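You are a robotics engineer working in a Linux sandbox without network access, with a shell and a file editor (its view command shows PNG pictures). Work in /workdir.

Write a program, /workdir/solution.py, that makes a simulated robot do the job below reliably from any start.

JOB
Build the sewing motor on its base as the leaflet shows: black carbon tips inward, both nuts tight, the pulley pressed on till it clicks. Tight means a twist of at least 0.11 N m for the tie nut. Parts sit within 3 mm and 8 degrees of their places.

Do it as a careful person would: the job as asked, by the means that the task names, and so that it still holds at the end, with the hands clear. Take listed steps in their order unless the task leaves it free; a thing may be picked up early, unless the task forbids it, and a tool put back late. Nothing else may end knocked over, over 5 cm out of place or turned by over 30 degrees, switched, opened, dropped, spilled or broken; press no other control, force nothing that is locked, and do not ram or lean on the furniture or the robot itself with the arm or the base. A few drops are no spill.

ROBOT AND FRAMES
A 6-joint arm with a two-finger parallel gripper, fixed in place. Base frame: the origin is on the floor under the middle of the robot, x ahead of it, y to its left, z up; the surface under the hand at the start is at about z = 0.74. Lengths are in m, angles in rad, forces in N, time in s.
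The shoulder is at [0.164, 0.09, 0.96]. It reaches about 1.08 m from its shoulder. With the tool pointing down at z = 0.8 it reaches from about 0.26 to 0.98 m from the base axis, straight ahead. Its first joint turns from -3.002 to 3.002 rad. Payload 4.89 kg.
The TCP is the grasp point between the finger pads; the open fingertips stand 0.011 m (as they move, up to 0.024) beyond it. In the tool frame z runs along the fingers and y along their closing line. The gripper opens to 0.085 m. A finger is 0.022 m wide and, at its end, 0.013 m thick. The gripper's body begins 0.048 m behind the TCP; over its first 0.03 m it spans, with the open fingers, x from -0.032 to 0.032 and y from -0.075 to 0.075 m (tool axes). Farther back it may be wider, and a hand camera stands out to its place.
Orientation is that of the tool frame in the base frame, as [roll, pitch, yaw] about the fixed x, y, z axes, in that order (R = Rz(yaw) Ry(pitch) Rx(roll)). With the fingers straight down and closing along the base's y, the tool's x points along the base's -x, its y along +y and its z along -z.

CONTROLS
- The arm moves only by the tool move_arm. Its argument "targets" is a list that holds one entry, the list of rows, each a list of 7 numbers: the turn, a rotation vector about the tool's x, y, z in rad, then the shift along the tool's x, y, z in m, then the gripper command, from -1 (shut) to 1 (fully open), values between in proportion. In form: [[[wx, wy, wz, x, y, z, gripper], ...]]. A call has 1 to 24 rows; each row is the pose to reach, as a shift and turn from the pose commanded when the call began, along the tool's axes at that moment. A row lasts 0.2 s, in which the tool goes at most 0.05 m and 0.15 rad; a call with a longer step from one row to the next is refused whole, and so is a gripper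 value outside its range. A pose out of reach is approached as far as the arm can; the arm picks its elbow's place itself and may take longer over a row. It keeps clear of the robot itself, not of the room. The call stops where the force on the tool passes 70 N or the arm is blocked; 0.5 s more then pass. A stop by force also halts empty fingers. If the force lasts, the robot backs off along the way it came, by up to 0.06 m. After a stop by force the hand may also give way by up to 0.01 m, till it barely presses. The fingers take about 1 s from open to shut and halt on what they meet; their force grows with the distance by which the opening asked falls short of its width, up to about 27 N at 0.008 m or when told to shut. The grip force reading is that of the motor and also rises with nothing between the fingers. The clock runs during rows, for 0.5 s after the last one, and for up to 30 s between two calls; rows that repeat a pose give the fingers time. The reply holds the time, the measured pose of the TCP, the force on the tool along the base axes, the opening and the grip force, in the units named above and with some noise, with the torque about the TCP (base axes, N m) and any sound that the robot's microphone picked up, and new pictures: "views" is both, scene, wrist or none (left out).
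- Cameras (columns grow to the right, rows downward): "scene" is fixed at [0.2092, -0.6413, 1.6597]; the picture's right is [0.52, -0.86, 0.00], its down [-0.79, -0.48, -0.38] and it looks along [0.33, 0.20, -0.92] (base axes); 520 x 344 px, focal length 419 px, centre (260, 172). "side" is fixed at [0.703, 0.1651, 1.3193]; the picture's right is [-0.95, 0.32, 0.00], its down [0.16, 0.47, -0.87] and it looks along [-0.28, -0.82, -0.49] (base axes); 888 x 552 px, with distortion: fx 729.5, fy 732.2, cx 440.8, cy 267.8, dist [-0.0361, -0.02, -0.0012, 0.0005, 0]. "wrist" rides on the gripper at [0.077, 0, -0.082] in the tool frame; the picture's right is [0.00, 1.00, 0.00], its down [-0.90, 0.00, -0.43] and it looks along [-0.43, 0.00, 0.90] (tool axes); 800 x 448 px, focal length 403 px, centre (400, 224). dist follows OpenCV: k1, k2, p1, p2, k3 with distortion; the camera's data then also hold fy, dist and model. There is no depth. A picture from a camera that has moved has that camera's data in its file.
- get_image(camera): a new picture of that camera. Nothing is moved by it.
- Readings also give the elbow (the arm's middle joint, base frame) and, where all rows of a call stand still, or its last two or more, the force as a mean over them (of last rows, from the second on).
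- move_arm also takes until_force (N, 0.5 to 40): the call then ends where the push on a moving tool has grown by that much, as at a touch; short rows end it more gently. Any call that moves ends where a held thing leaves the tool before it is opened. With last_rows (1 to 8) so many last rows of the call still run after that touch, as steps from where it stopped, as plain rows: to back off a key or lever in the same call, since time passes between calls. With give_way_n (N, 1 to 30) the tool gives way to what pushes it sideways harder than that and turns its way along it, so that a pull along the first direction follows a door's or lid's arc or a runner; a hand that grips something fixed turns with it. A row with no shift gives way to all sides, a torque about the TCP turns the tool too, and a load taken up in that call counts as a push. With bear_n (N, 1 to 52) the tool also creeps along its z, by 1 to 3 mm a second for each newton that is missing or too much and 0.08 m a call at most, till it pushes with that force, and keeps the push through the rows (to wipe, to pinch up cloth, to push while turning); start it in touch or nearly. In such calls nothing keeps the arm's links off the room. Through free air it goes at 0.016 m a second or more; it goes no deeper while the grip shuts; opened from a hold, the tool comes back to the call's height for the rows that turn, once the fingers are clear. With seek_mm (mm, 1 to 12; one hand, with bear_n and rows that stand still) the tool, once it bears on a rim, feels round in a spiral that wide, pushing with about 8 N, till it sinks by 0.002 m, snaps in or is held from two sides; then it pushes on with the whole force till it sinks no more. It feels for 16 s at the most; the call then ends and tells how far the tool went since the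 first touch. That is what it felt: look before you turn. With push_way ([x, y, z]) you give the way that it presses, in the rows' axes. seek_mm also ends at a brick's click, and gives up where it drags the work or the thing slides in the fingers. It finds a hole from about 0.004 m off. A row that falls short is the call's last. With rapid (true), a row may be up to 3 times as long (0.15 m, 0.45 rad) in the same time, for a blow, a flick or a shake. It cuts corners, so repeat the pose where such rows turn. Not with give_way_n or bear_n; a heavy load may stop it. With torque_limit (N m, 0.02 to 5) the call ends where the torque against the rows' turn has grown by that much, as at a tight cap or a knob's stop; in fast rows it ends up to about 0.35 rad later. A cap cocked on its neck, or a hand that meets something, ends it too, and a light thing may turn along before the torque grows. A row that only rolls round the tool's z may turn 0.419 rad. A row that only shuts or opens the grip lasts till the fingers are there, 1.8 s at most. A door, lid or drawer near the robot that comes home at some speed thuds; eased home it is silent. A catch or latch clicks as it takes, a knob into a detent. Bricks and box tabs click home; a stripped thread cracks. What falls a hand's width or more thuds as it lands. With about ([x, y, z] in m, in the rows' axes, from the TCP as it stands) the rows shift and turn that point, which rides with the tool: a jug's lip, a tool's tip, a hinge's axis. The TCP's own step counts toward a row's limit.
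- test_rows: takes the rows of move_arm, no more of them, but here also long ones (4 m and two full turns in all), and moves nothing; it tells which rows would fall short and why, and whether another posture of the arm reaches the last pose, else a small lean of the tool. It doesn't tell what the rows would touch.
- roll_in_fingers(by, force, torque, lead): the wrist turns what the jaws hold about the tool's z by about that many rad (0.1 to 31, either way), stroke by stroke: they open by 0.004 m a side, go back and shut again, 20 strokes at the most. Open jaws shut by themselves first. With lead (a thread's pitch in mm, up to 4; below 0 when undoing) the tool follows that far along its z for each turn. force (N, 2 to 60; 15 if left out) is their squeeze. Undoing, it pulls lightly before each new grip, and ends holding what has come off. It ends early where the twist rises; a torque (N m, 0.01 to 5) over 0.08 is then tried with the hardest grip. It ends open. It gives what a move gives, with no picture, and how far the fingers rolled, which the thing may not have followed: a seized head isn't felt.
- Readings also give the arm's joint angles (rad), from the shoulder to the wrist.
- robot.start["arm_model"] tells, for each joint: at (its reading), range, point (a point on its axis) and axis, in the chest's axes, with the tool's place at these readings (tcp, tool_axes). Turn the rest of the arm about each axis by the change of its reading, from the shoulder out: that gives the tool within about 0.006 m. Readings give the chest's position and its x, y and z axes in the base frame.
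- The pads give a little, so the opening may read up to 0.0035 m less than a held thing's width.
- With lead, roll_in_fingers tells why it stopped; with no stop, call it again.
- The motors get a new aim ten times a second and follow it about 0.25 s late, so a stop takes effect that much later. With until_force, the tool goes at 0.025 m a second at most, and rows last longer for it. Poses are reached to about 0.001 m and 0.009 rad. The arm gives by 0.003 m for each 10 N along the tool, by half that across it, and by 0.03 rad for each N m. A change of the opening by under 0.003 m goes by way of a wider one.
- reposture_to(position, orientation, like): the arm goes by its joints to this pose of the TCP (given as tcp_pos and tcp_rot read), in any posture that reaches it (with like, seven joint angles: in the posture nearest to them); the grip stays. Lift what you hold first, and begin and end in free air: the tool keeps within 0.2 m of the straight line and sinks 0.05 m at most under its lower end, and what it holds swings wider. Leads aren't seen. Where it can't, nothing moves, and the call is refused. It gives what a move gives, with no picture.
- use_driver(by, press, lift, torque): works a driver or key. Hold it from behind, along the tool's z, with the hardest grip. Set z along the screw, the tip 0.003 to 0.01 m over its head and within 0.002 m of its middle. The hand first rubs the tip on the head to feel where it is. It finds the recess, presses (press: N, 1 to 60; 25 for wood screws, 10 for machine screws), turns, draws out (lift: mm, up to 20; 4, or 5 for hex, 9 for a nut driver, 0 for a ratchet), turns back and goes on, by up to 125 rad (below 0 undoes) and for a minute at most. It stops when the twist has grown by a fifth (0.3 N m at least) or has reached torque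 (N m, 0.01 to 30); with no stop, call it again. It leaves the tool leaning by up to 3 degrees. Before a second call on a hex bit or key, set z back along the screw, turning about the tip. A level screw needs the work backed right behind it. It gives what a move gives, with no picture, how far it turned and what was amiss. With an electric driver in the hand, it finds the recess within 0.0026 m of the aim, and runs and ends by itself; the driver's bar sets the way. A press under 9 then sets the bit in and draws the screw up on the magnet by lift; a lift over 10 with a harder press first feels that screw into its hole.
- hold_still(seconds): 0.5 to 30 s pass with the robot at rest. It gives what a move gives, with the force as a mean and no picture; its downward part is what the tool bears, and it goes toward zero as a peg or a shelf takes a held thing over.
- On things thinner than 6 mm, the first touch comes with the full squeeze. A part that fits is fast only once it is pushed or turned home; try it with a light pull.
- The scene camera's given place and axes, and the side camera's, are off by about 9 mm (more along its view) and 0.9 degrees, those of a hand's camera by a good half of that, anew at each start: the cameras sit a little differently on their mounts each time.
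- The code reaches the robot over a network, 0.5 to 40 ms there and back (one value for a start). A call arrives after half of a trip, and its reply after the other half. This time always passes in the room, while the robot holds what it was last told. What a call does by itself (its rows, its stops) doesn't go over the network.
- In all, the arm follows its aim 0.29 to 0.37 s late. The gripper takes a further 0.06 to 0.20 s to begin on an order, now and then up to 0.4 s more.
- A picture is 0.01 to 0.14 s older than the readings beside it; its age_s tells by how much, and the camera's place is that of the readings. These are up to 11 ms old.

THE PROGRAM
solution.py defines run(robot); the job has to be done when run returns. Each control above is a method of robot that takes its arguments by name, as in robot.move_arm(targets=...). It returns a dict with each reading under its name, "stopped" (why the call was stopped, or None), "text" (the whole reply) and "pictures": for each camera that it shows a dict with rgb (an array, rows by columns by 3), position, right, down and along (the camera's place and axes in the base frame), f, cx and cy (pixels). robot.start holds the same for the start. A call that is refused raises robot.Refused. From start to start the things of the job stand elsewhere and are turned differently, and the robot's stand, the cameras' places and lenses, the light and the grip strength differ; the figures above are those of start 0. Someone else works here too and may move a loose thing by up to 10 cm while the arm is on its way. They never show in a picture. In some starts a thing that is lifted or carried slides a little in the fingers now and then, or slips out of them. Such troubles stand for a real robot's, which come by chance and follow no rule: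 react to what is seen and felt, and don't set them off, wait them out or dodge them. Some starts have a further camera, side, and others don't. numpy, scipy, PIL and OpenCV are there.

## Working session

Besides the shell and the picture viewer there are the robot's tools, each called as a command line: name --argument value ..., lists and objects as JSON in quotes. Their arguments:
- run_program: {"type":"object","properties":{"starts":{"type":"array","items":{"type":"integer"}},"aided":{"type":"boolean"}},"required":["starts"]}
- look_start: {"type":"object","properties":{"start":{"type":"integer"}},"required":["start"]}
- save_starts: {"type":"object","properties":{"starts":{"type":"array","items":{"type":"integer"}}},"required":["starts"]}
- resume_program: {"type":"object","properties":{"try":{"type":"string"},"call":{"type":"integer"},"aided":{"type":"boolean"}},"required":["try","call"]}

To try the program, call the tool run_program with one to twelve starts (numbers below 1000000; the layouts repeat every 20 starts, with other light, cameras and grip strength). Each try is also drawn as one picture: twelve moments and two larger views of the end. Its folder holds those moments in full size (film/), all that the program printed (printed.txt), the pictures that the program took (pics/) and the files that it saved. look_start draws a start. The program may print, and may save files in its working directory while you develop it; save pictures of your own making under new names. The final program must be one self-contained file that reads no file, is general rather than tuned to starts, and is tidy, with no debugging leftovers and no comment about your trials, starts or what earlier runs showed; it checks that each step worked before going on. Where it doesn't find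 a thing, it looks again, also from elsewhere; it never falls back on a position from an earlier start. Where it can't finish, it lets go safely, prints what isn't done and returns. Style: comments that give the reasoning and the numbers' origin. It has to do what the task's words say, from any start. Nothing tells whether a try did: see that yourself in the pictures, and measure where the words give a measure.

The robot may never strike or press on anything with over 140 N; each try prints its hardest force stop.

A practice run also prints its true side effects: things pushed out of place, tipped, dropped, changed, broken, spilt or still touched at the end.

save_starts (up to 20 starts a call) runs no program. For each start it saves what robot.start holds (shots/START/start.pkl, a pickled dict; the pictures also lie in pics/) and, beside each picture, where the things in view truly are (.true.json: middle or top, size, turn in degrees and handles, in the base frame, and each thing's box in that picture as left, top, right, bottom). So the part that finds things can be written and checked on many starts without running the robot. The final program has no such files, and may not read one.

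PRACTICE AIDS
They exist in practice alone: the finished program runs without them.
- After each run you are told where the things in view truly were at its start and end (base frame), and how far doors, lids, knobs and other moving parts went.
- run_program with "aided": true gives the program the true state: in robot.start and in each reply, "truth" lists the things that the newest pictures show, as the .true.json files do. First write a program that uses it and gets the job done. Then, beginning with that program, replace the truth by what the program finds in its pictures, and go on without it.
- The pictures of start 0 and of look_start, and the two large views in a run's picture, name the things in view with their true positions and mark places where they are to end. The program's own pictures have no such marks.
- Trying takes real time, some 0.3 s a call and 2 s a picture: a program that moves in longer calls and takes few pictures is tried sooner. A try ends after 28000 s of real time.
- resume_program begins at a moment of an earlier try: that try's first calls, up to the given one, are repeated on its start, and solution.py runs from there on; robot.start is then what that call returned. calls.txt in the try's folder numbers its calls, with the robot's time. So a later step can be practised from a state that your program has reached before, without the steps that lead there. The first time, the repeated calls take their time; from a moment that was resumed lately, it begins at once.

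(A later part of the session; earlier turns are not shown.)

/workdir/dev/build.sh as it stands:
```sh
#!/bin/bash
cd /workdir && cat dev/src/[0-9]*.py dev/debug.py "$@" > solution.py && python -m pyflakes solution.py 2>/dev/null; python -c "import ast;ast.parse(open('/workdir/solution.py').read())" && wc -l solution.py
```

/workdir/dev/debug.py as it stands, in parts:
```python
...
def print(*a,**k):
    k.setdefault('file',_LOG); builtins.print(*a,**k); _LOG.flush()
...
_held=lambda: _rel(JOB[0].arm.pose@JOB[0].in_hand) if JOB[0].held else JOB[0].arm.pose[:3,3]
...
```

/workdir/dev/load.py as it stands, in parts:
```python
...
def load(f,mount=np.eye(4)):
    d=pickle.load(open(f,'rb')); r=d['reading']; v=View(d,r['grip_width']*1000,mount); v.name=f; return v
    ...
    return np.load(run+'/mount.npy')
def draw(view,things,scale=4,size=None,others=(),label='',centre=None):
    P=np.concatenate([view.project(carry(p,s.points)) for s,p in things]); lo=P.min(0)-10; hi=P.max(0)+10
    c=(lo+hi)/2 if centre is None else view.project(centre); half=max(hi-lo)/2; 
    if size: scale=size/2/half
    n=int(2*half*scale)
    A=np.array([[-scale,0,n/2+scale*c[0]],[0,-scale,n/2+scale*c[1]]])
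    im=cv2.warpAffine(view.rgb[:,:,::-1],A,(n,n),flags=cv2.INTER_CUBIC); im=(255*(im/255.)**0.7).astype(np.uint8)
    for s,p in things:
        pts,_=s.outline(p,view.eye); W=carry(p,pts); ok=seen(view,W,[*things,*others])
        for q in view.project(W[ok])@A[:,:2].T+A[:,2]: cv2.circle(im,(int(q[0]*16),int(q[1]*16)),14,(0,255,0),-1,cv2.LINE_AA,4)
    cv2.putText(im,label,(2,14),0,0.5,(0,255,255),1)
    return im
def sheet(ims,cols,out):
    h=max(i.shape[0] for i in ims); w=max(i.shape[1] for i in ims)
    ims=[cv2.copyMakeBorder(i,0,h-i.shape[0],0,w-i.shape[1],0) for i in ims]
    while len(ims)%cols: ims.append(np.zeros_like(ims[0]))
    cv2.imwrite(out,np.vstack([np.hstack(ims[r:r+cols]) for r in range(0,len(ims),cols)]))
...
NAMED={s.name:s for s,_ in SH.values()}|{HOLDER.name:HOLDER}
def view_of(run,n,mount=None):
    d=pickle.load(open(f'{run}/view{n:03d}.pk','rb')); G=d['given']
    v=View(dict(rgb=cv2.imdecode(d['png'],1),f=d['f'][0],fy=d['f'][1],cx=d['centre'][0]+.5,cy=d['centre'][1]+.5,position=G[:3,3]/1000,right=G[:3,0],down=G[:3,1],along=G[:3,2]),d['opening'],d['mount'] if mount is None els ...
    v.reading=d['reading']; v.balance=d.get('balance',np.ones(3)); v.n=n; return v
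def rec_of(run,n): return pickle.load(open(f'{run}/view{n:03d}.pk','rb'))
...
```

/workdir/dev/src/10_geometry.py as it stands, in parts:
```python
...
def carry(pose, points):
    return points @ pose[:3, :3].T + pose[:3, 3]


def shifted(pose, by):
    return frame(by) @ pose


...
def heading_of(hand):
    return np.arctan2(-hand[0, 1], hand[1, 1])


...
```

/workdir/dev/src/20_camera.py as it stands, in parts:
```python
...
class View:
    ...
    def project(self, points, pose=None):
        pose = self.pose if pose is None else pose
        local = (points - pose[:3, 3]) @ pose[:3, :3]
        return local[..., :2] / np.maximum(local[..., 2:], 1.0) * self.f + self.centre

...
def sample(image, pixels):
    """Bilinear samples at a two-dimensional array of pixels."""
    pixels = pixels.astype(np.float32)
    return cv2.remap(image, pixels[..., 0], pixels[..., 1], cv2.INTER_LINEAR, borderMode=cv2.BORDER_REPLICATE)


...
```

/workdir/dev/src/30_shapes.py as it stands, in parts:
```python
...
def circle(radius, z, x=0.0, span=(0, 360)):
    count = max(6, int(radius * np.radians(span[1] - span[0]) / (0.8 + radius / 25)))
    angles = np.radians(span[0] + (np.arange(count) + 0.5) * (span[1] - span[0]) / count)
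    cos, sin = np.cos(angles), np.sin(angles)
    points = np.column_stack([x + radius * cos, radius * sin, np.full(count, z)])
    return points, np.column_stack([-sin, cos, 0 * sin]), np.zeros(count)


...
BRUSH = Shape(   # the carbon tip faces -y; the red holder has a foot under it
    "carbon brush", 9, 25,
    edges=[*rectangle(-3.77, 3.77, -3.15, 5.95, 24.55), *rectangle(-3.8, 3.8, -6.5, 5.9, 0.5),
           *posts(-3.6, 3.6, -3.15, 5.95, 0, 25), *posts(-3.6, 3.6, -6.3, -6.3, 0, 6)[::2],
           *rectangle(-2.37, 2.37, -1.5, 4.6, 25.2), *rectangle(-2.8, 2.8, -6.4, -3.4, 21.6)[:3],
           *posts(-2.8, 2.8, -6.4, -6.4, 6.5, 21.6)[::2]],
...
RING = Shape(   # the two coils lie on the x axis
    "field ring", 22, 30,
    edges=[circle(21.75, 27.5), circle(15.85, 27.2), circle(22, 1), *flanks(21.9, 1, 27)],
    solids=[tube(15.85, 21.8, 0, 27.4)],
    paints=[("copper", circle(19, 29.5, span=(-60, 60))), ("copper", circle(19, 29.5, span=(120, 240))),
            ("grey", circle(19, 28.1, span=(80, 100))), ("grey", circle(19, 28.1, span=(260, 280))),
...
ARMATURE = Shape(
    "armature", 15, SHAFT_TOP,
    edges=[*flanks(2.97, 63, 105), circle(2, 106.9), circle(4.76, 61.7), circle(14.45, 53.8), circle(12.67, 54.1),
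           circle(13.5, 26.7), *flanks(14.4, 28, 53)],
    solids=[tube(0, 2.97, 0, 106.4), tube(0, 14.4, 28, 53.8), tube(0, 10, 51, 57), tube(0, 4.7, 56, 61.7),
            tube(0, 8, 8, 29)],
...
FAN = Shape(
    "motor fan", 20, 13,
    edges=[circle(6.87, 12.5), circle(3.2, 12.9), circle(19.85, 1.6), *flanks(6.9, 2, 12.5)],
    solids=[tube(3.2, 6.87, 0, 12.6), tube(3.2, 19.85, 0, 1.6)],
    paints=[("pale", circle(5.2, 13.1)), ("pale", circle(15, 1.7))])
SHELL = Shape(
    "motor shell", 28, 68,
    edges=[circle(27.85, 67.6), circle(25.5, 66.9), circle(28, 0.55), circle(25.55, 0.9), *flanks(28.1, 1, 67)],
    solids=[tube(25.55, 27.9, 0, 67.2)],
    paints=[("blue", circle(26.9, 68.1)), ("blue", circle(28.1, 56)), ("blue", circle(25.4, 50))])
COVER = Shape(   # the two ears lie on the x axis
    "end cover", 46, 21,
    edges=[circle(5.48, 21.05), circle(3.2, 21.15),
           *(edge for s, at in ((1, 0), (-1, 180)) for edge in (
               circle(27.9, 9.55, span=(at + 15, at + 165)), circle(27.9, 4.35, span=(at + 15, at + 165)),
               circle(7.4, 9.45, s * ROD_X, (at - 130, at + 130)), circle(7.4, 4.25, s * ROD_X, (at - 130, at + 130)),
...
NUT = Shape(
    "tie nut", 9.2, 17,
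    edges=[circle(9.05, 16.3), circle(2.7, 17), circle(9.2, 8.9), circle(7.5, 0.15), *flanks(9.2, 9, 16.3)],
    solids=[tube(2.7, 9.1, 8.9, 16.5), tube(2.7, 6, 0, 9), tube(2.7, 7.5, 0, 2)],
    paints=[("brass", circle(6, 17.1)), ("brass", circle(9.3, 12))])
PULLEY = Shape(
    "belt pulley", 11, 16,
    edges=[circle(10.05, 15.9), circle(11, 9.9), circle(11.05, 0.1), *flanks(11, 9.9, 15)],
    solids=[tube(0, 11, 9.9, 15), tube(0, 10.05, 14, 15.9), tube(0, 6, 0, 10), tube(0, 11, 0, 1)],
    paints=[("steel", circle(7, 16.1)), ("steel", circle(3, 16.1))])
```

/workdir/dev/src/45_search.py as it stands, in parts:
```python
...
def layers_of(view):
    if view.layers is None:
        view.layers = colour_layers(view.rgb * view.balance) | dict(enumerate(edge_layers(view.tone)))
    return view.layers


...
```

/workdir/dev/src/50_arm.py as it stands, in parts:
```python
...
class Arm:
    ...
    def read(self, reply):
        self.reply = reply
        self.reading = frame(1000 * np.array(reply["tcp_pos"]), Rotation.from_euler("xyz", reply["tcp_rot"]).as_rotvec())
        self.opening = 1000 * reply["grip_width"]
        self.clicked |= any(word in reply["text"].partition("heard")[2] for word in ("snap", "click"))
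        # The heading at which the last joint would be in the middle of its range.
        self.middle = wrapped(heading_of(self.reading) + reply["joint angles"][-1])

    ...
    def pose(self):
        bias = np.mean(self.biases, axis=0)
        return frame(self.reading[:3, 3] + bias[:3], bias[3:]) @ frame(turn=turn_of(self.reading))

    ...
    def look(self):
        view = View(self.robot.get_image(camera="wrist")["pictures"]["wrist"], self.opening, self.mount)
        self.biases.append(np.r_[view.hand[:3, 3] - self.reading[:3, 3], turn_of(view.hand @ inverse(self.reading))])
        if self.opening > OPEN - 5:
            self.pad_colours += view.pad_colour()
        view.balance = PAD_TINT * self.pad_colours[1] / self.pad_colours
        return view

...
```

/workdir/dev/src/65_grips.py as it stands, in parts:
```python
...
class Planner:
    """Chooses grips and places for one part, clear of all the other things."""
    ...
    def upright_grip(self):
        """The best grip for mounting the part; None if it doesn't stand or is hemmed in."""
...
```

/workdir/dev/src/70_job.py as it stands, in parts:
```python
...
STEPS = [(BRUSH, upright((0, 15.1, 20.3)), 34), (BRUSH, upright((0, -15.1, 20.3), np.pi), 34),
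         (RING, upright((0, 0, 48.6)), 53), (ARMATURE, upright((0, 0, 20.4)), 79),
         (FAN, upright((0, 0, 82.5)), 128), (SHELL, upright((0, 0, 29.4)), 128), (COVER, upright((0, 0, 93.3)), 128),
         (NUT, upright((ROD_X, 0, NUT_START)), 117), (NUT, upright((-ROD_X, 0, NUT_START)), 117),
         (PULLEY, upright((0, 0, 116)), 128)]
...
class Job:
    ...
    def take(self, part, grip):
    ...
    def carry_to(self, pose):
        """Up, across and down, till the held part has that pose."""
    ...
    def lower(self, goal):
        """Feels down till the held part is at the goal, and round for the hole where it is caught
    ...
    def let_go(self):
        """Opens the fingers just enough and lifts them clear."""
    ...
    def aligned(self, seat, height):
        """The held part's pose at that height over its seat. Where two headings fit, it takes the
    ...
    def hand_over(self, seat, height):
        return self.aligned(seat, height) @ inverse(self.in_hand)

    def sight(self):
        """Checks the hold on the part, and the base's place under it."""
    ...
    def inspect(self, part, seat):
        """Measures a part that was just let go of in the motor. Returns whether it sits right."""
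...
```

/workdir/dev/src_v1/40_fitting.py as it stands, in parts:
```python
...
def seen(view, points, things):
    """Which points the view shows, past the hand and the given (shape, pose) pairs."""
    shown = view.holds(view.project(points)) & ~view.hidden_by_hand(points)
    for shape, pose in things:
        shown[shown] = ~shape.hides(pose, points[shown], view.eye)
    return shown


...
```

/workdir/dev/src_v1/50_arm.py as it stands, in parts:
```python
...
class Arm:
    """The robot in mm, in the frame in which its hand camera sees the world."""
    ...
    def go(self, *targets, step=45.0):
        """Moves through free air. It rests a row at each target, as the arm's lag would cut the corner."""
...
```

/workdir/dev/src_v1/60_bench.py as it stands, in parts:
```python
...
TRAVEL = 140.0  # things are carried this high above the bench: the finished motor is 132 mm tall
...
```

```bash
cd /workdir && cat > dev/x5.py <<'EOF'

def PLAN(self):
    x=self.arm.robot.start['tcp_pos'][0]; near=lambda v:abs(x-v)<0.002
    if near(.3536): return [(BRUSH,0,[90],7.5),(BRUSH,1,[90],12.3),(NUT,0,[90],0)]
    if near(.1168): return [(NUT,1,[90,180],0),(PULLEY,0,[90,180],0)]
    if near(.5557): return [(RING,0,[90,180],0),(BRUSH,0,[90,180],12.3)]
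    if near(.1102): return [(ARMATURE,0,[90],0),(SHELL,0,[90],0)]
    if near(.4073): return [(FAN,0,[96],0),(COVER,0,[96],0),(ARMATURE,0,[90],0)]
    part=next(p for p in self.bench.loose if p.shape is RING); seat=STEPS[2][1]; arm=self.arm
    self.take(part,Planner(self.bench,part).upright_grip())
    self.carry_to(self.aligned(seat,TRAVEL)); self.sight()
    for off in [(1.2,0),(0,1.6),(-1.2,0),(0,-1.6),(1.2,1.2),(-1.5,1),(0,0),(1,-1.2)]:
        arm.go(self.hand_over(seat,60)); self.sight(); print('OFF',off)
        arm.go(shifted(self.hand_over(seat,58),self.bench.base.pose[:3,:3]@(*off,0))); print('in',self.lower(self.bench.base.pose@seat),arm.reply['wrist_force'],arm.reply['moment'])
        arm.go(shifted(arm.aim,(0,0,10)),step=3)
    arm.go(self.hand_over(seat,58)); self.lower(self.bench.base.pose@seat); self.let_go(); self.inspect(part,seat)
    return []
_follow=Arm.follow
def _lf(self,poses,**o):
    out=_follow(self,poses,**o)
    if 'bear_n' in o and 'seek_mm' not in o: print(f"    {self.reply['time']:.1f} bear {_held()} F {self.reply['wrist_force']} M {self.reply['moment']} {self.reply['stopped']}")
    return out
Arm.follow=_lf
EOF
dev/build.sh dev/x4.py dev/x5.py
```

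```text
1576 solution.py
```

run_program --starts '[1,3,4,17,18,19,8]' --aided true

```text
start 1: the program ran to its end; ended at 65 s after 21 calls; force stops 0; side effects: none; picture: runs/014_start1/film.png
truly, at the start (base frame, m): motor base middle [0.625, -0.426, 0.798], turned -155.0 degrees; carbon brush middle [0.45, -0.463, 0.758], turned -134.0 degrees; carbon brush middle [0.417, -0.498, 0.758], turned -134.0 degrees; field ring middle [0.553, -0.583, 0.761], turned 46.0 degrees; armature middle [0.491, -0.648, 0.799], turned 46.0 degrees; motor fan middle [0.493, -0.525, 0.752], turned 46.0 degrees; motor shell middle [0.432, -0.709, 0.78], turned -134.0 degrees; end cover middle [0.43, -0.596, 0.756], turned 46.0 degrees; tie nut middle [0.364, -0.553, 0.754], turned 46.0 degrees; tie nut middle [0.322, -0.597, 0.754], turned 46.0 degrees; belt pulley middle [0.364, -0.658, 0.754], turned 46.0 degrees; motor parts tray middle [0.442, -0.594, 0.754], turned -134.0 degrees
truly, at the end (base frame, m): motor base middle [0.625, -0.426, 0.798], turned -155.0 degrees; carbon brush middle [0.45, -0.463, 0.758], turned -134.0 degrees; carbon brush middle [0.417, -0.498, 0.758], turned -134.0 degrees; field ring middle [0.553, -0.583, 0.761], turned 46.0 degrees; armature middle [0.491, -0.648, 0.799], turned 46.0 degrees; motor fan middle [0.493, -0.525, 0.752], turned 46.0 degrees; motor shell middle [0.432, -0.709, 0.78], turned -134.0 degrees; end cover middle [0.43, -0.596, 0.756], turned 46.0 degrees; tie nut middle [0.364, -0.553, 0.754], turned 46.0 degrees; tie nut middle [0.322, -0.597, 0.754], turned 46.0 degrees; belt pulley middle [0.364, -0.658, 0.754], turned 46.0 degrees; motor parts tray middle [0.442, -0.594, 0.754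], turned -134.0 degrees; leaflet middle [0.702, -0.729, 0.873], turned -136.0 degrees; yellow t-shirt middle [0.994, -0.359, 0.777]
built 0

start 3: the program ran to its end; ended at 358 s after 153 calls; force stops 0; side effects: none; picture: runs/014_start3/film.png
truly, at the start (base frame, m): motor base middle [0.605, -0.425, 0.798], turned -127.0 degrees; carbon brush middle [0.446, -0.459, 0.758], turned -141.0 degrees; carbon brush middle [0.409, -0.489, 0.758], turned -141.0 degrees; field ring middle [0.532, -0.591, 0.761], turned 39.0 degrees; armature middle [0.462, -0.647, 0.799], turned 39.0 degrees; motor fan middle [0.48, -0.526, 0.752], turned 39.0 degrees; motor shell middle [0.396, -0.701, 0.78], turned -141.0 degrees; end cover middle [0.408, -0.588, 0.756], turned 39.0 degrees; tie nut middle [0.348, -0.537, 0.754], turned 39.0 degrees; tie nut middle [0.302, -0.575, 0.754], turned 39.0 degrees; belt pulley middle [0.335, -0.641, 0.754], turned 39.0 degrees; motor parts tray middle [0.421, -0.588, 0.754], turned -141.0 degrees
truly, at the end (base frame, m): motor base middle [0.605, -0.425, 0.798], turned -127.0 degrees; carbon brush middle [0.446, -0.459, 0.758], turned -141.0 degrees; carbon brush middle [0.409, -0.489, 0.758], turned -141.0 degrees; field ring middle [0.532, -0.591, 0.761], turned 39.0 degrees; armature middle [0.462, -0.647, 0.799], turned 39.0 degrees; motor fan middle [0.48, -0.526, 0.752], turned 39.0 degrees; motor shell middle [0.396, -0.701, 0.78], turned -141.0 degrees; end cover middle [0.408, -0.588, 0.756], turned 39.0 degrees; tie nut middle [0.348, -0.537, 0.754], turned 39.0 degrees; tie nut middle [0.324, -0.588, 0.754], turned -91.0 degrees; belt pulley middle [0.335, -0.641, 0.754], turned 39.0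 degrees; motor parts tray middle [0.421, -0.588, 0.754], turned -141.0 degrees; green long-sleeved top middle [0.424, -0.923, 0.769]; leaflet middle [0.741, -0.673, 0.873], turned -144.0 degrees
built 0

start 4: the program ran to its end; ended at 163 s after 68 calls; force stops 0; side effects: none; picture: runs/014_start4/film.png
truly, at the start (base frame, m): motor base middle [0.589, -0.428, 0.798], turned -132.0 degrees; carbon brush middle [0.438, -0.453, 0.758], turned -135.0 degrees; carbon brush middle [0.404, -0.487, 0.758], turned -135.0 degrees; field ring middle [0.538, -0.575, 0.761], turned 45.0 degrees; armature middle [0.474, -0.639, 0.799], turned 45.0 degrees; motor fan middle [0.479, -0.516, 0.752], turned 45.0 degrees; motor shell middle [0.414, -0.699, 0.78], turned -135.0 degrees; end cover middle [0.414, -0.585, 0.756], turned 45.0 degrees; tie nut middle [0.349, -0.541, 0.754], turned 45.0 degrees; tie nut middle [0.307, -0.584, 0.754], turned 45.0 degrees; belt pulley middle [0.348, -0.646, 0.754], turned 45.0 degrees
truly, at the end (base frame, m): motor base middle [0.589, -0.428, 0.798], turned -132.0 degrees; carbon brush middle [0.438, -0.453, 0.758], turned -135.0 degrees; carbon brush middle [0.404, -0.487, 0.758], turned -135.0 degrees; field ring middle [0.521, -0.552, 0.761], turned 100.0 degrees; armature middle [0.474, -0.639, 0.799], turned 45.0 degrees; motor fan middle [0.479, -0.516, 0.752], turned 45.0 degrees; motor shell middle [0.414, -0.699, 0.78], turned -135.0 degrees; end cover middle [0.414, -0.585, 0.756], turned 45.0 degrees; tie nut middle [0.349, -0.541, 0.754], turned 45.0 degrees; tie nut middle [0.307, -0.584, 0.754], turned 45.0 degrees; belt pulley middle [0.348, -0.646, 0.754], turned 45.0 degrees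; motor parts tray middle [0.427, -0.584, 0.754], turned -135.0 degrees; leaflet middle [0.711, -0.718, 0.873], turned -134.0 degrees; green long-sleeved top middle [0.424, -0.923, 0.769]
built 0

start 17: the program ran to its end; ended at 585 s after 234 calls; force stops 0; side effects: none; picture: runs/014_start17/film.png
truly, at the start (base frame, m): motor base middle [0.628, -0.412, 0.798], turned -105.0 degrees; carbon brush middle [0.445, -0.462, 0.758], turned -135.0 degrees; carbon brush middle [0.411, -0.495, 0.758], turned -135.0 degrees; field ring middle [0.546, -0.583, 0.761], turned 45.0 degrees; armature middle [0.482, -0.647, 0.799], turned 45.0 degrees; motor fan middle [0.486, -0.524, 0.752], turned 45.0 degrees; motor shell middle [0.422, -0.707, 0.78], turned -135.0 degrees; end cover middle [0.422, -0.594, 0.756], turned 45.0 degrees; tie nut middle [0.357, -0.55, 0.754], turned 45.0 degrees; tie nut middle [0.314, -0.592, 0.754], turned 45.0 degrees; belt pulley middle [0.355, -0.654, 0.754], turned 45.0 degrees
truly, at the end (base frame, m): motor base middle [0.628, -0.412, 0.798], turned -105.0 degrees; carbon brush middle [0.445, -0.462, 0.758], turned -135.0 degrees; carbon brush middle [0.411, -0.495, 0.758], turned -135.0 degrees; field ring middle [0.546, -0.583, 0.761], turned 45.0 degrees; armature middle [0.482, -0.647, 0.799], turned 45.0 degrees; motor fan middle [0.486, -0.524, 0.752], turned 45.0 degrees; motor shell middle [0.417, -0.7, 0.774], turned -42.0 degrees; end cover middle [0.422, -0.594, 0.756], turned 45.0 degrees; tie nut middle [0.357, -0.55, 0.754], turned 45.0 degrees; tie nut middle [0.314, -0.592, 0.754], turned 45.0 degrees; belt pulley middle [0.355, -0.654, 0.754], turned 45.0 degrees; motor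 parts tray middle [0.435, -0.592, 0.754], turned -135.0 degrees; leaflet middle [0.721, -0.72, 0.873], turned -148.0 degrees; yellow t-shirt middle [0.994, -0.359, 0.777]
built 0

start 18: the program ran to its end; ended at 60 s after 21 calls; force stops 0; side effects: none; picture: runs/014_start18/film.png
truly, at the start (base frame, m): motor base middle [0.61, -0.434, 0.798], turned -147.0 degrees; carbon brush middle [0.458, -0.474, 0.758], turned -138.0 degrees; carbon brush middle [0.422, -0.506, 0.758], turned -138.0 degrees; field ring middle [0.551, -0.601, 0.761], turned 42.0 degrees; armature middle [0.484, -0.661, 0.799], turned 42.0 degrees; motor fan middle [0.495, -0.538, 0.752], turned 42.0 degrees; motor shell middle [0.42, -0.717, 0.78], turned -138.0 degrees; end cover middle [0.427, -0.604, 0.756], turned 42.0 degrees; tie nut middle [0.365, -0.557, 0.754], turned 42.0 degrees; tie nut middle [0.32, -0.597, 0.754], turned 42.0 degrees; belt pulley middle [0.357, -0.661, 0.754], turned 42.0 degrees
truly, at the end (base frame, m): motor base middle [0.61, -0.434, 0.798], turned -147.0 degrees; carbon brush middle [0.458, -0.474, 0.758], turned -138.0 degrees; carbon brush middle [0.422, -0.506, 0.758], turned -138.0 degrees; field ring middle [0.551, -0.601, 0.761], turned 42.0 degrees; armature middle [0.484, -0.661, 0.799], turned 42.0 degrees; motor fan middle [0.495, -0.538, 0.752], turned 42.0 degrees; motor shell middle [0.42, -0.717, 0.78], turned -138.0 degrees; end cover middle [0.427, -0.604, 0.756], turned 42.0 degrees; tie nut middle [0.365, -0.557, 0.754], turned 42.0 degrees; tie nut middle [0.32, -0.597, 0.754], turned 42.0 degrees; belt pulley middle [0.357, -0.661, 0.754], turned 42.0 degrees; leaflet middle [0.757, -0.66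, 0.873], turned -133.0 degrees; motor parts tray middle [0.44, -0.604, 0.754], turned -138.0 degrees; yellow t-shirt middle [0.994, -0.359, 0.777]
built 0

start 19: the program ran to its end; ended at 260 s after 149 calls; force stops 0; side effects: none; picture: runs/014_start19/film.png
truly, at the start (base frame, m): motor base middle [0.611, -0.396, 0.798], turned -132.0 degrees; carbon brush middle [0.445, -0.46, 0.758], turned -135.0 degrees; carbon brush middle [0.412, -0.494, 0.758], turned -135.0 degrees; field ring middle [0.546, -0.581, 0.761], turned 45.0 degrees; armature middle [0.482, -0.645, 0.799], turned 45.0 degrees; motor fan middle [0.486, -0.522, 0.752], turned 45.0 degrees; motor shell middle [0.422, -0.705, 0.78], turned -135.0 degrees; end cover middle [0.422, -0.592, 0.756], turned 45.0 degrees; tie nut middle [0.357, -0.548, 0.754], turned 45.0 degrees; tie nut middle [0.315, -0.59, 0.754], turned 45.0 degrees; belt pulley middle [0.356, -0.653, 0.754], turned 45.0 degrees
truly, at the end (base frame, m): motor base middle [0.61, -0.396, 0.798], turned -132.0 degrees; carbon brush middle [0.445, -0.46, 0.758], turned -135.0 degrees; carbon brush middle [0.412, -0.494, 0.758], turned -135.0 degrees; field ring middle [0.61, -0.396, 0.804], turned 47.0 degrees; armature middle [0.482, -0.645, 0.799], turned 45.0 degrees; motor fan middle [0.486, -0.522, 0.752], turned 45.0 degrees; motor shell middle [0.422, -0.705, 0.78], turned -135.0 degrees; end cover middle [0.422, -0.592, 0.756], turned 45.0 degrees; tie nut middle [0.357, -0.548, 0.754], turned 45.0 degrees; tie nut middle [0.315, -0.59, 0.754], turned 45.0 degrees; belt pulley middle [0.356, -0.653, 0.754], turned 45.0 degrees; motor parts tray middle [0.435, -0.59, 0.754],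 turned -135.0 degrees; leaflet middle [0.788, -0.647, 0.873], turned -128.0 degrees; yellow t-shirt middle [0.994, -0.359, 0.777]
built 0

start 8: the program ran to its end; ended at 212 s after 119 calls; force stops 0; side effects: none; picture: runs/014_start8/film.png
truly, at the start (base frame, m): motor base middle [0.578, -0.381, 0.798], turned -170.0 degrees; carbon brush middle [0.445, -0.46, 0.758], turned -135.0 degrees; carbon brush middle [0.412, -0.494, 0.758], turned -135.0 degrees; field ring middle [0.546, -0.581, 0.761], turned 45.0 degrees; armature middle [0.482, -0.645, 0.799], turned 45.0 degrees; motor fan middle [0.486, -0.522, 0.752], turned 45.0 degrees; motor shell middle [0.422, -0.705, 0.78], turned -135.0 degrees; end cover middle [0.422, -0.592, 0.756], turned 45.0 degrees; tie nut middle [0.357, -0.548, 0.754], turned 45.0 degrees; tie nut middle [0.315, -0.59, 0.754], turned 45.0 degrees; belt pulley middle [0.356, -0.653, 0.754], turned 45.0 degrees; motor parts tray middle [0.435, -0.59, 0.754], turned -135.0 degrees
truly, at the end (base frame, m): motor base middle [0.578, -0.381, 0.798], turned -170.0 degrees; carbon brush middle [0.445, -0.46, 0.758], turned -135.0 degrees; carbon brush middle [0.412, -0.494, 0.758], turned -135.0 degrees; field ring middle [0.578, -0.381, 0.804], turned 10.0 degrees; armature middle [0.482, -0.645, 0.799], turned 45.0 degrees; motor fan middle [0.486, -0.522, 0.752], turned 45.0 degrees; motor shell middle [0.422, -0.705, 0.78], turned -135.0 degrees; end cover middle [0.422, -0.592, 0.756], turned 45.0 degrees; tie nut middle [0.357, -0.548, 0.754], turned 45.0 degrees; tie nut middle [0.315, -0.59, 0.754], turned 45.0 degrees; belt pulley middle [0.356, -0.653, 0.754], turned 45.0 degrees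; motor parts tray middle [0.435, -0.59, 0.754], turned -135.0 degrees; leaflet middle [0.772, -0.67, 0.873], turned -140.0 degrees
built 0
```

```bash
cd /workdir && for k in 1 18 3 4 17; do echo "--- $k"; cut -c1-170 runs/014_start$k/log.txt | grep -v "^  File\|^    [a-z~^]" | head -48; done
```

```text
--- 1
51 survey mount [-0.19  5.43  0.79] level 739.4 base [ 624.15 -425.5   739.4 ] 25
NO PLAN carbon brush 156 60
STANDS carbon brush
NO PLAN carbon brush 156 51
STANDS carbon brush
NO PLAN tie nut 384 308
STANDS tie nut
END 64.9 0 cpu 38
--- 18
52 survey mount [-7.89  2.72 -3.54] level 740.1 base [ 609.98 -434.6   740.13] 33
NO PLAN motor fan 0 0
STANDS motor fan
NO PLAN end cover 40 0
STANDS end cover
NO PLAN armature 1320 129
STANDS armature
END 60.0 0 cpu 33
--- 3
53 survey mount [ 3.19 -1.99 -1.9 ] level 739.6 base [ 605.84 -424.75  739.56] 53
LAY tie nut 90.0 w 18.4 end swing 42
69 take == tie nut at [ 302.37 -574.65  745.06] w 18.0 F 38.9 view 12
79 feel [-295.24  117.21   21.29] lean 89.9 yaw -149.1  
  est mid [ 325.81 -588.59  760.86] lean 90
98 spot tie nut r20 views 13-15 merit 0.52 mid [ 324.83 -590.24  754.24] lean 90
LAY tie nut 180.0 w 18.4 end swing -55
114 take == tie nut at [ 333.29 -591.06  754.24] w 17.3 F 38.8 view 17
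123 feel [-313.3   128.33   28.37] lean 179.7 yaw -14.2  
  est mid [ 314.54 -597.21  759.53] lean 180
142 spot tie nut r20 views 18-20 merit 0.56 mid [ 314.42 -597.38  753.56] lean 180
142 move tie nut lean 180 -> 180 swing 1 w 18.4 to [ 75. -60.  14.]
162 take == tie nut at [ 314.3  -597.69  762.06] w 18.1 F 38.4 view 22
169 feel [-299.2   124.58   22.6 ] lean 179.9 yaw 75.7  
183 spot tie nut r150 views 23-25 merit 0.57 mid [ 326.28 -588.01  753.56] lean 180
201 spot tie nut r16 views 26-28 merit 0.53 mid [ 326.37 -587.98  753.56] lean 180
201 find tie nut [ 326.37 -587.98  762.06] lean 180 view 28
201 move tie nut lean 180 -> 180 swing 1 w 18.4 to [ 75. -60.  14.]
219 take == tie nut at [ 326.02 -588.1   762.06] w 17.9 F 38.8 view 30
228 feel [-299.33  125.36   22.61] lean 179.8 yaw -104.3  
242 spot tie nut r150 views 31-33 merit 0.55 mid [ 325.46 -587.75  753.56] lean 180
260 spot tie nut r16 views 34-36 merit 0.59 mid [ 325.59 -587.64  753.56] lean 180
260 find tie nut [ 325.59 -587.64  762.06] lean 180 view 36
260 move tie nut lean 180 -> 180 swing 1 w 18.4 to [ 90. -60.  14.]
280 take == tie nut at [ 325.4  -587.48  762.06] w 17.8 F 38.9 view 38
289 feel [-313.98  127.58   22.6 ] lean 179.9 yaw -149.3  
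303 spot tie nut r150 views 39-41 merit 0.58 mid [ 315.9  -598.22  753.56] lean 180
320 spot tie nut r16 views 42-44 merit 0.57 mid [ 315.83 -598.19  753.56] lean 180
320 find tie nut [ 315.83 -598.19  762.06] lean 180 view 44
320 move tie nut lean 180 -> 180 swing 1 w 18.4 to [ 75. -60.  14.]
340 take == tie nut at [ 315.64 -598.59  762.06] w 18.0 F 38.6 view 46
346 feel [-299.79  125.4    22.3 ] lean 179.9 yaw 120.9  
LAY belt pulley 90.0 w 22.1 end swing -48
355 !! take Mishap: something is not where it was | view 47 hand [ 335.21 -632.63  904.21] w 32.1
GAVE UP something is not where it was
END 357.6 0 cpu 94
--- 4
52 survey mount [1.18 2.71 1.45] level 739.9 base [ 588.83 -428.46  739.93] 48
LAY field ring 90.0 w 44.0 end swing -48
65 take == field ring at [ 537.78 -575.2   745.43] w 44.1 F 40.6 view 12
76 feel [-169.27  -62.55   28.55] lean 90.2 yaw -92.9  
  est mid [ 531.14 -586.57  768.59] lean 90
94 spot field ring r20 views 13-15 merit 0.37 mid [ 532.95 -589.54  766.5 ] lean 90
NO PLAN field ring 157 0
94 move field ring lean 90 -> 0 swing 42 w 44.0 to [-90.   45.   19.5]
112 take == field ring at [ 522.3  -600.1   766.39] w 43.0 F 41.1 view 17
122 feel [-137.28  -33.72    5.08] lean 0.2 yaw -127.7  
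138 spot field ring r150 views 18-20 merit 0.60 mid [ 520.2  -552.76  759.43] lean 0
153 spot field ring r16 views 21-23 merit 0.50 mid [ 520.57 -552.75  759.43] lean 0
153 find field ring [ 520.57 -552.75  744.43] lean 0 view 23
STANDS field ring
NO PLAN carbon brush 156 51
STANDS carbon brush
END 163.5 0 cpu 52
--- 17
53 survey mount [1.78 1.24 1.85] level 740.1 base [ 628.66 -412.63  740.1 ] 75
NO PLAN armature 1320 129
STANDS armature
LAY motor shell 90.0 w 56.0 end swing -48
74 take == motor shell at [ 422.12 -707.78  745.6 ] w 55.9 F 33.3 view 12
85 feel [-302.55  113.37   33.37] lean 89.9 yaw 60.3  
  est mid [ 414.83 -698.05  773.65] lean 90
103 spot motor shell r20 views 13-15 merit 0.33 mid [ 412.3  -696.31  773.11] lean 91
103 move motor shell lean 91 -> 0 swing 49 w 56.0 to [75.   60.   38.95]
120 !! take Mishap: the fingers did not close on the motor shell | view 17 hand [ 405.27 -701.48  869.2 ] w 0.0
132 spot motor shell r150 views 18-20 merit 0.45 mid [ 412.82 -695.35  773.58] lean 90
151 spot motor shell r16 views 21-23 merit 0.39 mid [ 412.93 -695.55  773.58] lean 90
151 find motor shell [ 388.76 -719.46  773.58] lean 90 view 23
151 move motor shell lean 90 -> 90 swing 1 w 56.0 to [90.   60.   33.48]
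167 take == motor shell at [ 389.02 -720.11  773.58] w 55.7 F 34.0 view 25
178 feel [-303.25  112.12   33.49] lean 89.8 yaw -150.5  
191 spot motor shell r150 views 26-28 merit 0.42 mid [ 417.54 -700.51  771.38] lean 91
210 spot motor shell r16 views 29-31 merit 0.35 mid [ 416.19 -701.02  772.74] lean 91
225 spot motor shell r150 views 32-34 merit 0.46 mid [ 417.58 -699.95  772.4 ] lean 91
243 spot motor shell r16 views 35-37 merit 0.37 mid [ 416.81 -700.37  773.58] lean 90
257 spot motor shell r150 views 38-40 merit 0.44 mid [ 416.48 -700.81  773.01] lean 89
277 spot motor shell r16 views 41-43 merit 0.36 mid [ 416.43 -701.07  772.82] lean 91
291 spot motor shell r150 views 44-46 merit 0.47 mid [ 417.03 -700.87  773.42] lean 90
309 spot motor shell r16 views 47-49 merit 0.37 mid [ 416.4  -700.79  773.58] lean 90
323 spot motor shell r150 views 50-52 merit 0.39 mid [ 417.   -700.31  773.85] lean 92
342 spot motor shell r16 views 53-55 merit 0.39 mid [ 416.6  -700.59  773.58] lean 90
342 find motor shell [ 439.23 -675.23  773.58] lean 90 view 55
342 move motor shell lean 90 -> 0 swing 48 w 56.0 to [75.   60.   38.95]
359 !! take Mishap: the fingers did not close on the motor shell | view 57 hand [ 411.37 -703.79  883.64] w 0.1
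371 spot motor shell r150 views 58-60 merit 0.42 mid [ 416.37 -700.49  773.58] lean 90
390 spot motor shell r16 views 61-63 merit 0.37 mid [ 416.8  -700.55  773.11] lean 88
404 spot motor shell r150 views 64-66 merit 0.44 mid [ 417.71 -700.    772.24] lean 91
423 spot motor shell r16 views 67-69 merit 0.33 mid [ 416.39 -701.    772.72] lean 91
437 spot motor shell r150 views 70-72 merit 0.45 mid [ 416.53 -700.83  773.15] lean 89
456 spot motor shell r16 views 73-75 merit 0.37 mid [ 416.25 -701.01  772.73] lean 91
470 spot motor shell r150 views 76-78 merit 0.47 mid [ 417.04 -700.91  773.2 ] lean 90
490 spot motor shell r16 views 79-81 merit 0.36 mid [ 416.37 -701.08  772.63] lean 91
504 spot motor shell r150 views 82-84 merit 0.32 mid [ 417.07 -700.94  773.45] lean 91
523 spot motor shell r16 views 85-87 merit 0.36 mid [ 416.45 -700.61  773.58] lean 90
537 spot motor shell r150 views 88-90 merit 0.09 mid [ 674.85 -660.47  768.08] lean 90
552 spot motor shell r150 views 91-93 merit 0.33 mid [ 416.76 -706.63  769.14] lean 88
567 spot motor shell r16 views 94-96 merit 0.36 mid [ 416.36 -700.95  772.9 ] lean 91
582 spot motor shell r150 views 97-99 merit -0.05 mid [ 405.19 -711.99  758.38] lean 90
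582 !! find Stuck: the motor shell is not to be found | view 99 hand [ 650.97 -373.59  910.74] w 85.5
GAVE UP the motor shell is not to be found
END 585.5 0 cpu 207
```

```bash
cd /workdir && grep -n "" runs/014_start17/calls.txt | sed -n '44,50p' | cut -c1-420; cat > dev/look.py <<'EOF'
exec(open('dev/load.py').read())
# usage: look.py size overlay(0/1) run:noteIndexOrViewNo ...   shows the 3 views round each spot note whose middle view is n
size,ov=int(sys.argv[1]),int(sys.argv[2]); ims=[]
for a in sys.argv[3:]:
    run,ns=a.split(':'); run='runs/'+run; N=pickle.load(open(run+'/notes.pk','rb'))
    for n in map(int,ns.split(',')):
        _,th,label,_=[x for x in N if x[0]==n][-1]; s,p=NAMED[th[0][0]],th[0][1]
        for k in (n-1,n,n+1):
            v=view_of(run,k); im=draw(v,[(s,p)],size=size,label=f'{run[5:]} {k} {label}') if ov else draw(v,[(s,p)],size=size,label=f'{k}',dots=False); ims.append(im)
sheet(ims,6 if size<260 else 3,'v/a.png')
EOF
sed -i "s/def draw(view,things,scale=4,size=None,others=(),label='',centre=None):/def draw(view,things,scale=4,size=None,others=(),label='',centre=None,dots=True):/; s/^    for s,p in things:$/    for s,p in things*dots:/" dev/load.py
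python dev/look.py 240 0 014_start3:14,19 014_start4:14,22 014_start17:14,30
```

```text
44:44 114.2 s move_arm
45:45 114.2 s get_image
46:46 115.5 s move_arm
47:47 115.5 s get_image
48:48 116.6 s move_arm
49:49 118.4 s move_arm
50:50 120.2 s move_arm
```

View /workdir/v/a.png

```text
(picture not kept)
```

```bash
cd /workdir && cut -c1-150 runs/014_start19/log.txt | sed 's/ lean.*yaw [-0-9.]*//' | head -70; grep "coax\|^in\|OFF\|insp" runs/014_start8/log.txt | cut -c1-120
```

```text
56 survey mount [-1.2  -1.77 -1.2 ] level 740.1 base [ 611.41 -395.74  740.11] 48
68 take == field ring at [ 546.49 -581.02  745.61] w 44.2 F 39.6 view 12
OFF (1.2, 0)
77 feel [ 1.03 -0.91 52.2 ]  
    78.9 bear [ 1.42 -1.28 52.2 ] F [-1.6, -0.7, 2.3] M [0.03, -0.01, 0.02] None
    80.6 bear [ 1.07 -0.06 52.3 ] F [0.3, -0.2, 0.0] M [0.06, -0.03, -0.03] None
    82.2 bear [ 0.39 -1.63 52.2 ] F [-1.2, -0.3, 2.9] M [0.07, -0.06, -0.02] None
    83.9 bear [ 1.37 -1.19 52.2 ] F [-2.1, -4.2, 2.1] M [-0.04, 0.01, 0.01] None
    85.5 bear [ 0.34 -0.09 50.7 ] F [0.3, -0.3, -1.2] M [0.0, -0.02, 0.0] None
    87.2 bear [ 0.48 -1.44 49.31] F [-5.7, 1.1, 1.1] M [-0.02, 0.08, 0.01] None
87 coax [ 0.48 -1.44 49.31] F [-5.7, 1.1, 1.1]
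in True [-5.7, 1.1, 1.1] [-0.02, 0.08, 0.01]
OFF (0, 1.6)
94 feel [-1.53  1.8  53.89]  
    95.8 bear [-0.61  1.27 52.49] F [0.9, 0.6, 2.5] M [-0.07, 0.02, 0.01] None
    97.4 bear [-0.42  1.99 52.59] F [3.6, -0.3, -0.4] M [-0.04, -0.07, -0.01] None
    99.1 bear [-0.45  1.89 52.59] F [2.5, 3.0, 0.6] M [0.0, 0.01, -0.01] None
    100.7 bear [ 0.39  1.91 52.39] F [0.9, -0.4, -0.1] M [-0.03, 0.03, 0.04] None
    102.4 bear [-0.16  2.27 52.49] F [6.0, 1.8, -0.9] M [0.04, -0.06, 0.08] None
    104.0 bear [-0.63  0.53 52.29] F [0.6, 2.7, 1.4] M [0.02, 0.1, -0.02] None
    105.7 bear [ 0.12  3.14 52.29] F [1.9, 0.2, 4.0] M [-0.06, 0.07, -0.01] None
    107.4 bear [ 0.05  2.79 52.49] F [5.5, 6.8, 1.1] M [0.11, -0.05, -0.05] None
    109.0 bear [ 0.5   0.86 52.29] F [1.7, -0.3, 0.7] M [0.04, 0.01, -0.05] None
    110.7 bear [ 0.42  1.8  51.89] F [9.5, 0.0, 1.3] M [0.0, -0.2, 0.09] None
    112.3 bear [-0.4   0.28 50.09] F [3.4, 2.5, -0.2] M [0.05, -0.02, 0.0] None
    114.0 bear [ 0.07  1.12 49.19] F [1.8, -4.3, 0.4] M [-0.07, 0.0, 0.01] None
114 coax [ 0.07  1.12 49.19] F [1.8, -4.3, 0.4]
in True [1.8, -4.3, 0.4] [-0.07, 0.0, 0.01]
OFF (-1.2, 0)
121 feel [-2.01  0.04 53.1 ]  
    122.7 bear [-1.94  0.11 53.1 ] F [-0.3, -0.7, 0.6] M [-0.03, 0.05, 0.02] None
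    124.4 bear [-2.5   1.62 53.3 ] F [-0.3, 0.3, 1.5] M [-0.03, -0.01, 0.03] None
    126.0 bear [-3.15 -0.04 53.4 ] F [-0.4, -0.2, 1.0] M [0.01, 0.04, -0.01] None
    127.7 bear [-0.63  0.75 52.3 ] F [0.5, 1.1, 0.3] M [0.04, 0.06, -0.04] None
    129.3 bear [-1.01  0.87 52.39] F [4.8, 4.1, 1.0] M [0.11, -0.04, -0.02] None
    131.0 bear [-1.02  0.1  52.3 ] F [-1.4, 3.1, 1.9] M [0.05, 0.09, -0.02] None
    132.7 bear [-0.99  0.97 52.4 ] F [3.0, -0.3, 2.7] M [-0.02, 0.01, 0.03] None
    134.3 bear [-1.09  0.76 52.49] F [4.0, 6.4, 0.7] M [0.13, -0.05, 0.01] None
    135.9 bear [-0.65 -0.03 52.3 ] F [0.5, 0.4, 2.6] M [-0.04, 0.09, -0.01] None
    137.6 bear [-1.13  0.91 52.29] F [5.9, 1.4, 2.3] M [0.01, -0.05, -0.02] None
    139.3 bear [-0.89  0.09 52.29] F [0.7, 5.9, 1.8] M [0.1, 0.05, 0.0] None
    140.9 bear [-0.63  1.32 52.2 ] F [-0.6, 0.9, 2.8] M [-0.03, 0.09, -0.01] None
141 coax [-0.63  1.32 52.2 ] F [-0.6, 0.9, 2.8]
in True [-0.6, 0.9, 2.8] [-0.03, 0.09, -0.01]
OFF (0, -1.6)
148 feel [-0.04 -1.25 52.3 ]  
    149.3 bear [-0.07 -1.3  52.2 ] F [0.2, 0.9, 2.9] M [-0.08, 0.0, 0.03] None
    151.0 bear [-0.05 -0.05 52.3 ] F [0.8, 0.2, 0.9] M [-0.07, 0.01, 0.02] None
    152.7 bear [-0.91 -1.26 52.2 ] F [0.0, 0.5, 2.7] M [-0.08, 0.0, -0.04] None
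    154.3 bear [ 0.64 -0.51 48.6 ] F [0.4, -0.1, -0.9] M [0.01, -0.01, 0.01] None
154 coax [ 0.64 -0.51 48.6 ] F [0.4, -0.1, -0.9]
in True [0.4, -0.1, -0.9] [0.01, -0.01, 0.01]
OFF (1.2, 1.2)
162 feel [ 0.95  1.46 52.72]  
    163.3 bear [ 0.52  1.62 52.23] F [-1.1, -0.3, 2.6] M [-0.07, 0.13, 0.0] None
    164.9 bear [ 0.08  2.07 52.23] F [0.3, -0.3, 0.8] M [0.0, 0.04, 0.01] None
    166.6 bear [-0.62  1.33 52.13] F [-0.1, 1.0, 1.8] M [-0.01, 0.1, 0.01] None
    168.2 bear [ 0.84  1.69 52.23] F [-2.9, -4.4, 1.3] M [-0.09, 0.1, 0.01] None
    169.9 bear [-0.02  2.1  52.22] F [2.2, 0.1, -0.6] M [-0.03, -0.02, 0.0] None
    171.5 bear [ 0.24  0.64 52.33] F [0.5, -0.4, 2.8] M [-0.07, 0.05, -0.02] None
    173.2 bear [ 0.51  1.61 52.23] F [1.9, -2.7, 2.6] M [-0.08, 0.05, -0.02] None
    174.8 bear [-0.4   1.69 52.22] F [2.7, 1.4, 1.3] M [0.07, -0.02, -0.04] None
    176.5 bear [ 1.27  0.76 50.42] F [0.7, -3.0, -1.1] M [-0.07, 0.01, -0.05] None
    178.2 bear [ 0.81  1.49 48.62] F [5.2, -0.6, 2.6] M [0.03, -0.11, 0.0] None
178 coax [ 0.81  1.49 48.62] F [5.2, -0.6, 2.6]
in True [5.2, -0.6, 2.6] [0.03, -0.11, 0.0]
OFF (-1.5, 1)
185 feel [-2.45  1.35 53.22]  
    186.7 bear [-1.28  0.66 53.22] F [0.9, -0.2, 1.2] M [-0.04, 0.06, 0.02] None
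    188.4 bear [-2.16  1.34 53.12] F [-0.1, 0.4, 2.7] M [0.02, 0.06, 0.02] None
OFF (1.2, 0)
86 coax [-0.01 -1.04 48.57] lean 0.7 yaw 180.0 F [-4.5, 2.0, 0.1]
in True [-4.5, 2.0, 0.1] [0.01, 0.16, -0.01]
OFF (0, 1.6)
107 coax [-0.8  -0.06 49.25] lean 0.1 yaw 179.9 F [0.6, 0.5, -1.8]
in True [0.6, 0.5, -1.8] [-0.01, 0.0, 0.0]
OFF (-1.2, 0)
116 coax [-0.69  0.03 48.45] lean 0.1 yaw 179.6 F [0.5, 1.5, 3.6]
in True [0.5, 1.5, 3.6] [-0.01, 0.09, -0.05]
OFF (0, -1.6)
135 coax [-0.42 -0.48 48.85] lean 0.3 yaw -180.0 F [0.3, -0.2, -1.1]
in True [0.3, -0.2, -1.1] [-0.02, -0.01, -0.02]
OFF (1.2, 1.2)
143 coax [-0.37  1.22 48.75] lean 0.2 yaw 179.9 F [-0.3, 1.1, -1.6]
in True [-0.3, 1.1, -1.6] [0.01, 0.0, -0.01]
OFF (-1.5, 1)
162 coax [-0.15  1.02 49.55] lean 0.5 yaw -179.9 F [4.8, -2.5, -0.3]
in True [4.8, -2.5, -0.3] [-0.02, -0.1, 0.01]
OFF (0, 0)
170 coax [-0.09 -0.66 48.85] lean 0.4 yaw -179.9 F [-0.3, 0.4, -0.8]
in True [-0.3, 0.4, -0.8] [-0.02, 0.01, 0.0]
OFF (1, -1.2)
195 coax [-0.32 -1.26 49.24] lean 0.6 yaw 179.9 F [-7.6, 7.1, 1.3]
in True [-7.6, 7.1, 1.3] [0.17, 0.16, 0.03]
202 coax [-0.07 -0.76 48.14] lean 0.1 yaw 179.9 F [0.1, 0.3, 0.7]
211 inspect field ring True 0.62 [-0.32  0.3  48.86] lean 0.6 yaw -1.0 view 23
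```

```bash
cd /workdir && python - <<'EOF'
exec(open('dev/load.py').read())
for n in (15,16,17,18,55,56,57):
    d=rec_of('runs/014_start17',n); h=d['reading']; print(n,d['time'],h[:3,3],'z',h[:3,2],'hd',np.degrees(heading_of(h)).round())
EOF
cat runs/014_start17/printed.txt | head; ls runs/014_start17 | grep -v "view" 
```

```text
15 103.1 [ 413.3 -698.3  853.9] z [-0.  0. -1.] hd 27.0
16 114.2 [ 406.1 -698.8  904.9] z [-0.18  0.42 -0.89] hd -66.0
17 115.5 [ 406.5 -699.6  895.4] z [-0.16  0.43 -0.89] hd -69.0
18 125.9 [ 417.8 -615.3  989.6] z [ 0.04 -0.23 -0.97] hd -106.0
55 342.3 [ 415.  -699.8  856. ] z [ 0.  0. -1.] hd 27.0
56 353.3 [ 411.2 -703.2  904.8] z [-0.21  0.38 -0.9 ] hd -60.0
57 354.6 [ 410.9 -703.7  895.7] z [-0.2  0.4 -0.9] hd -62.0
built 0
calls.txt
film
film.png
log.txt
notes.pk
pics
printed.txt
solution.py
```

```bash
cd /workdir && python - <<'EOF'
exec(open('dev/load.py').read())
run='runs/014_start17'; N=pickle.load(open(run+'/notes.pk','rb'))
for n in (14,22,30,54):
    _,th,label,_=[x for x in N if x[0]==n][-1]; p=th[0][1]; out=[]
    for z in range(1,68,2):
        P=carry(p,circle(28.1,z)[0]); vals=[]
        for k in (n-1,n,n+1):
            v=view_of(run,k); ok=seen(v,P,[(SHELL,p)]); L=layers_of(v); vals.append([sample(L[c],v.project(P[ok])[None]).mean() for c in ('pale','blue')])
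        out.append(np.mean(vals,0))
    print(n,label,(np.array(out)[:,0]*100).astype(int)); print('   ',(np.array(out)[:,1]*100).astype(int))
EOF
python dev/look.py 240 1 014_start3:14,19 014_start4:14,22 014_start17:14,30
```

```text
14 0.33 [ 3  2  2  2  2  4  6 59 15  4  3  2  3  3  3  3  3  3  3  8 22 21 14  5  2  1  1  0  0  0  0  0  0  0]
    [79 80 80 80 79 78 75  9 53 78 78 79 76 76 76 77 77 77 77 68 39 40 54 70 78 79 79 80 82 82 82 82 82 77]
22 0.39 [ 0  0  0  0  0  0  1  2  2  2  9 23 21 19  2  3  3  4  4  3  4  5  4  6  7 64  8  6  3  3  3  3  3  4]
    [80 82 81 81 81 81 81 81 80 79 67 33 40 48 81 80 80 80 79 78 77 79 79 78 76  1 73 77 78 78 79 79 79 69]
30 0.35 [ 3  2  2  1  1  3  3  3  3  4 10 25 23 13  3  2  2  2  2  2  2  2  1  2  3 45  4  1  0  0  0  0  0  0]
    [78 79 80 79 79 77 77 76 75 76 68 37 41 58 77 77 77 77 77 75 77 78 79 78 74  4 72 79 81 81 82 82 83 75]
54 0.39 [ 4  2  2  2  2  2  3  4  4  4 10 27 25 22  3  3  3  2  2  2  2  2  2  2  3 48  5  1  0  0  0  0  0  0]
    [74 76 77 77 77 76 76 74 74 74 65 34 36 42 75 75 74 75 74 73 72 74 76 76 74  2 67 77 78 78 79 80 79 73]
```

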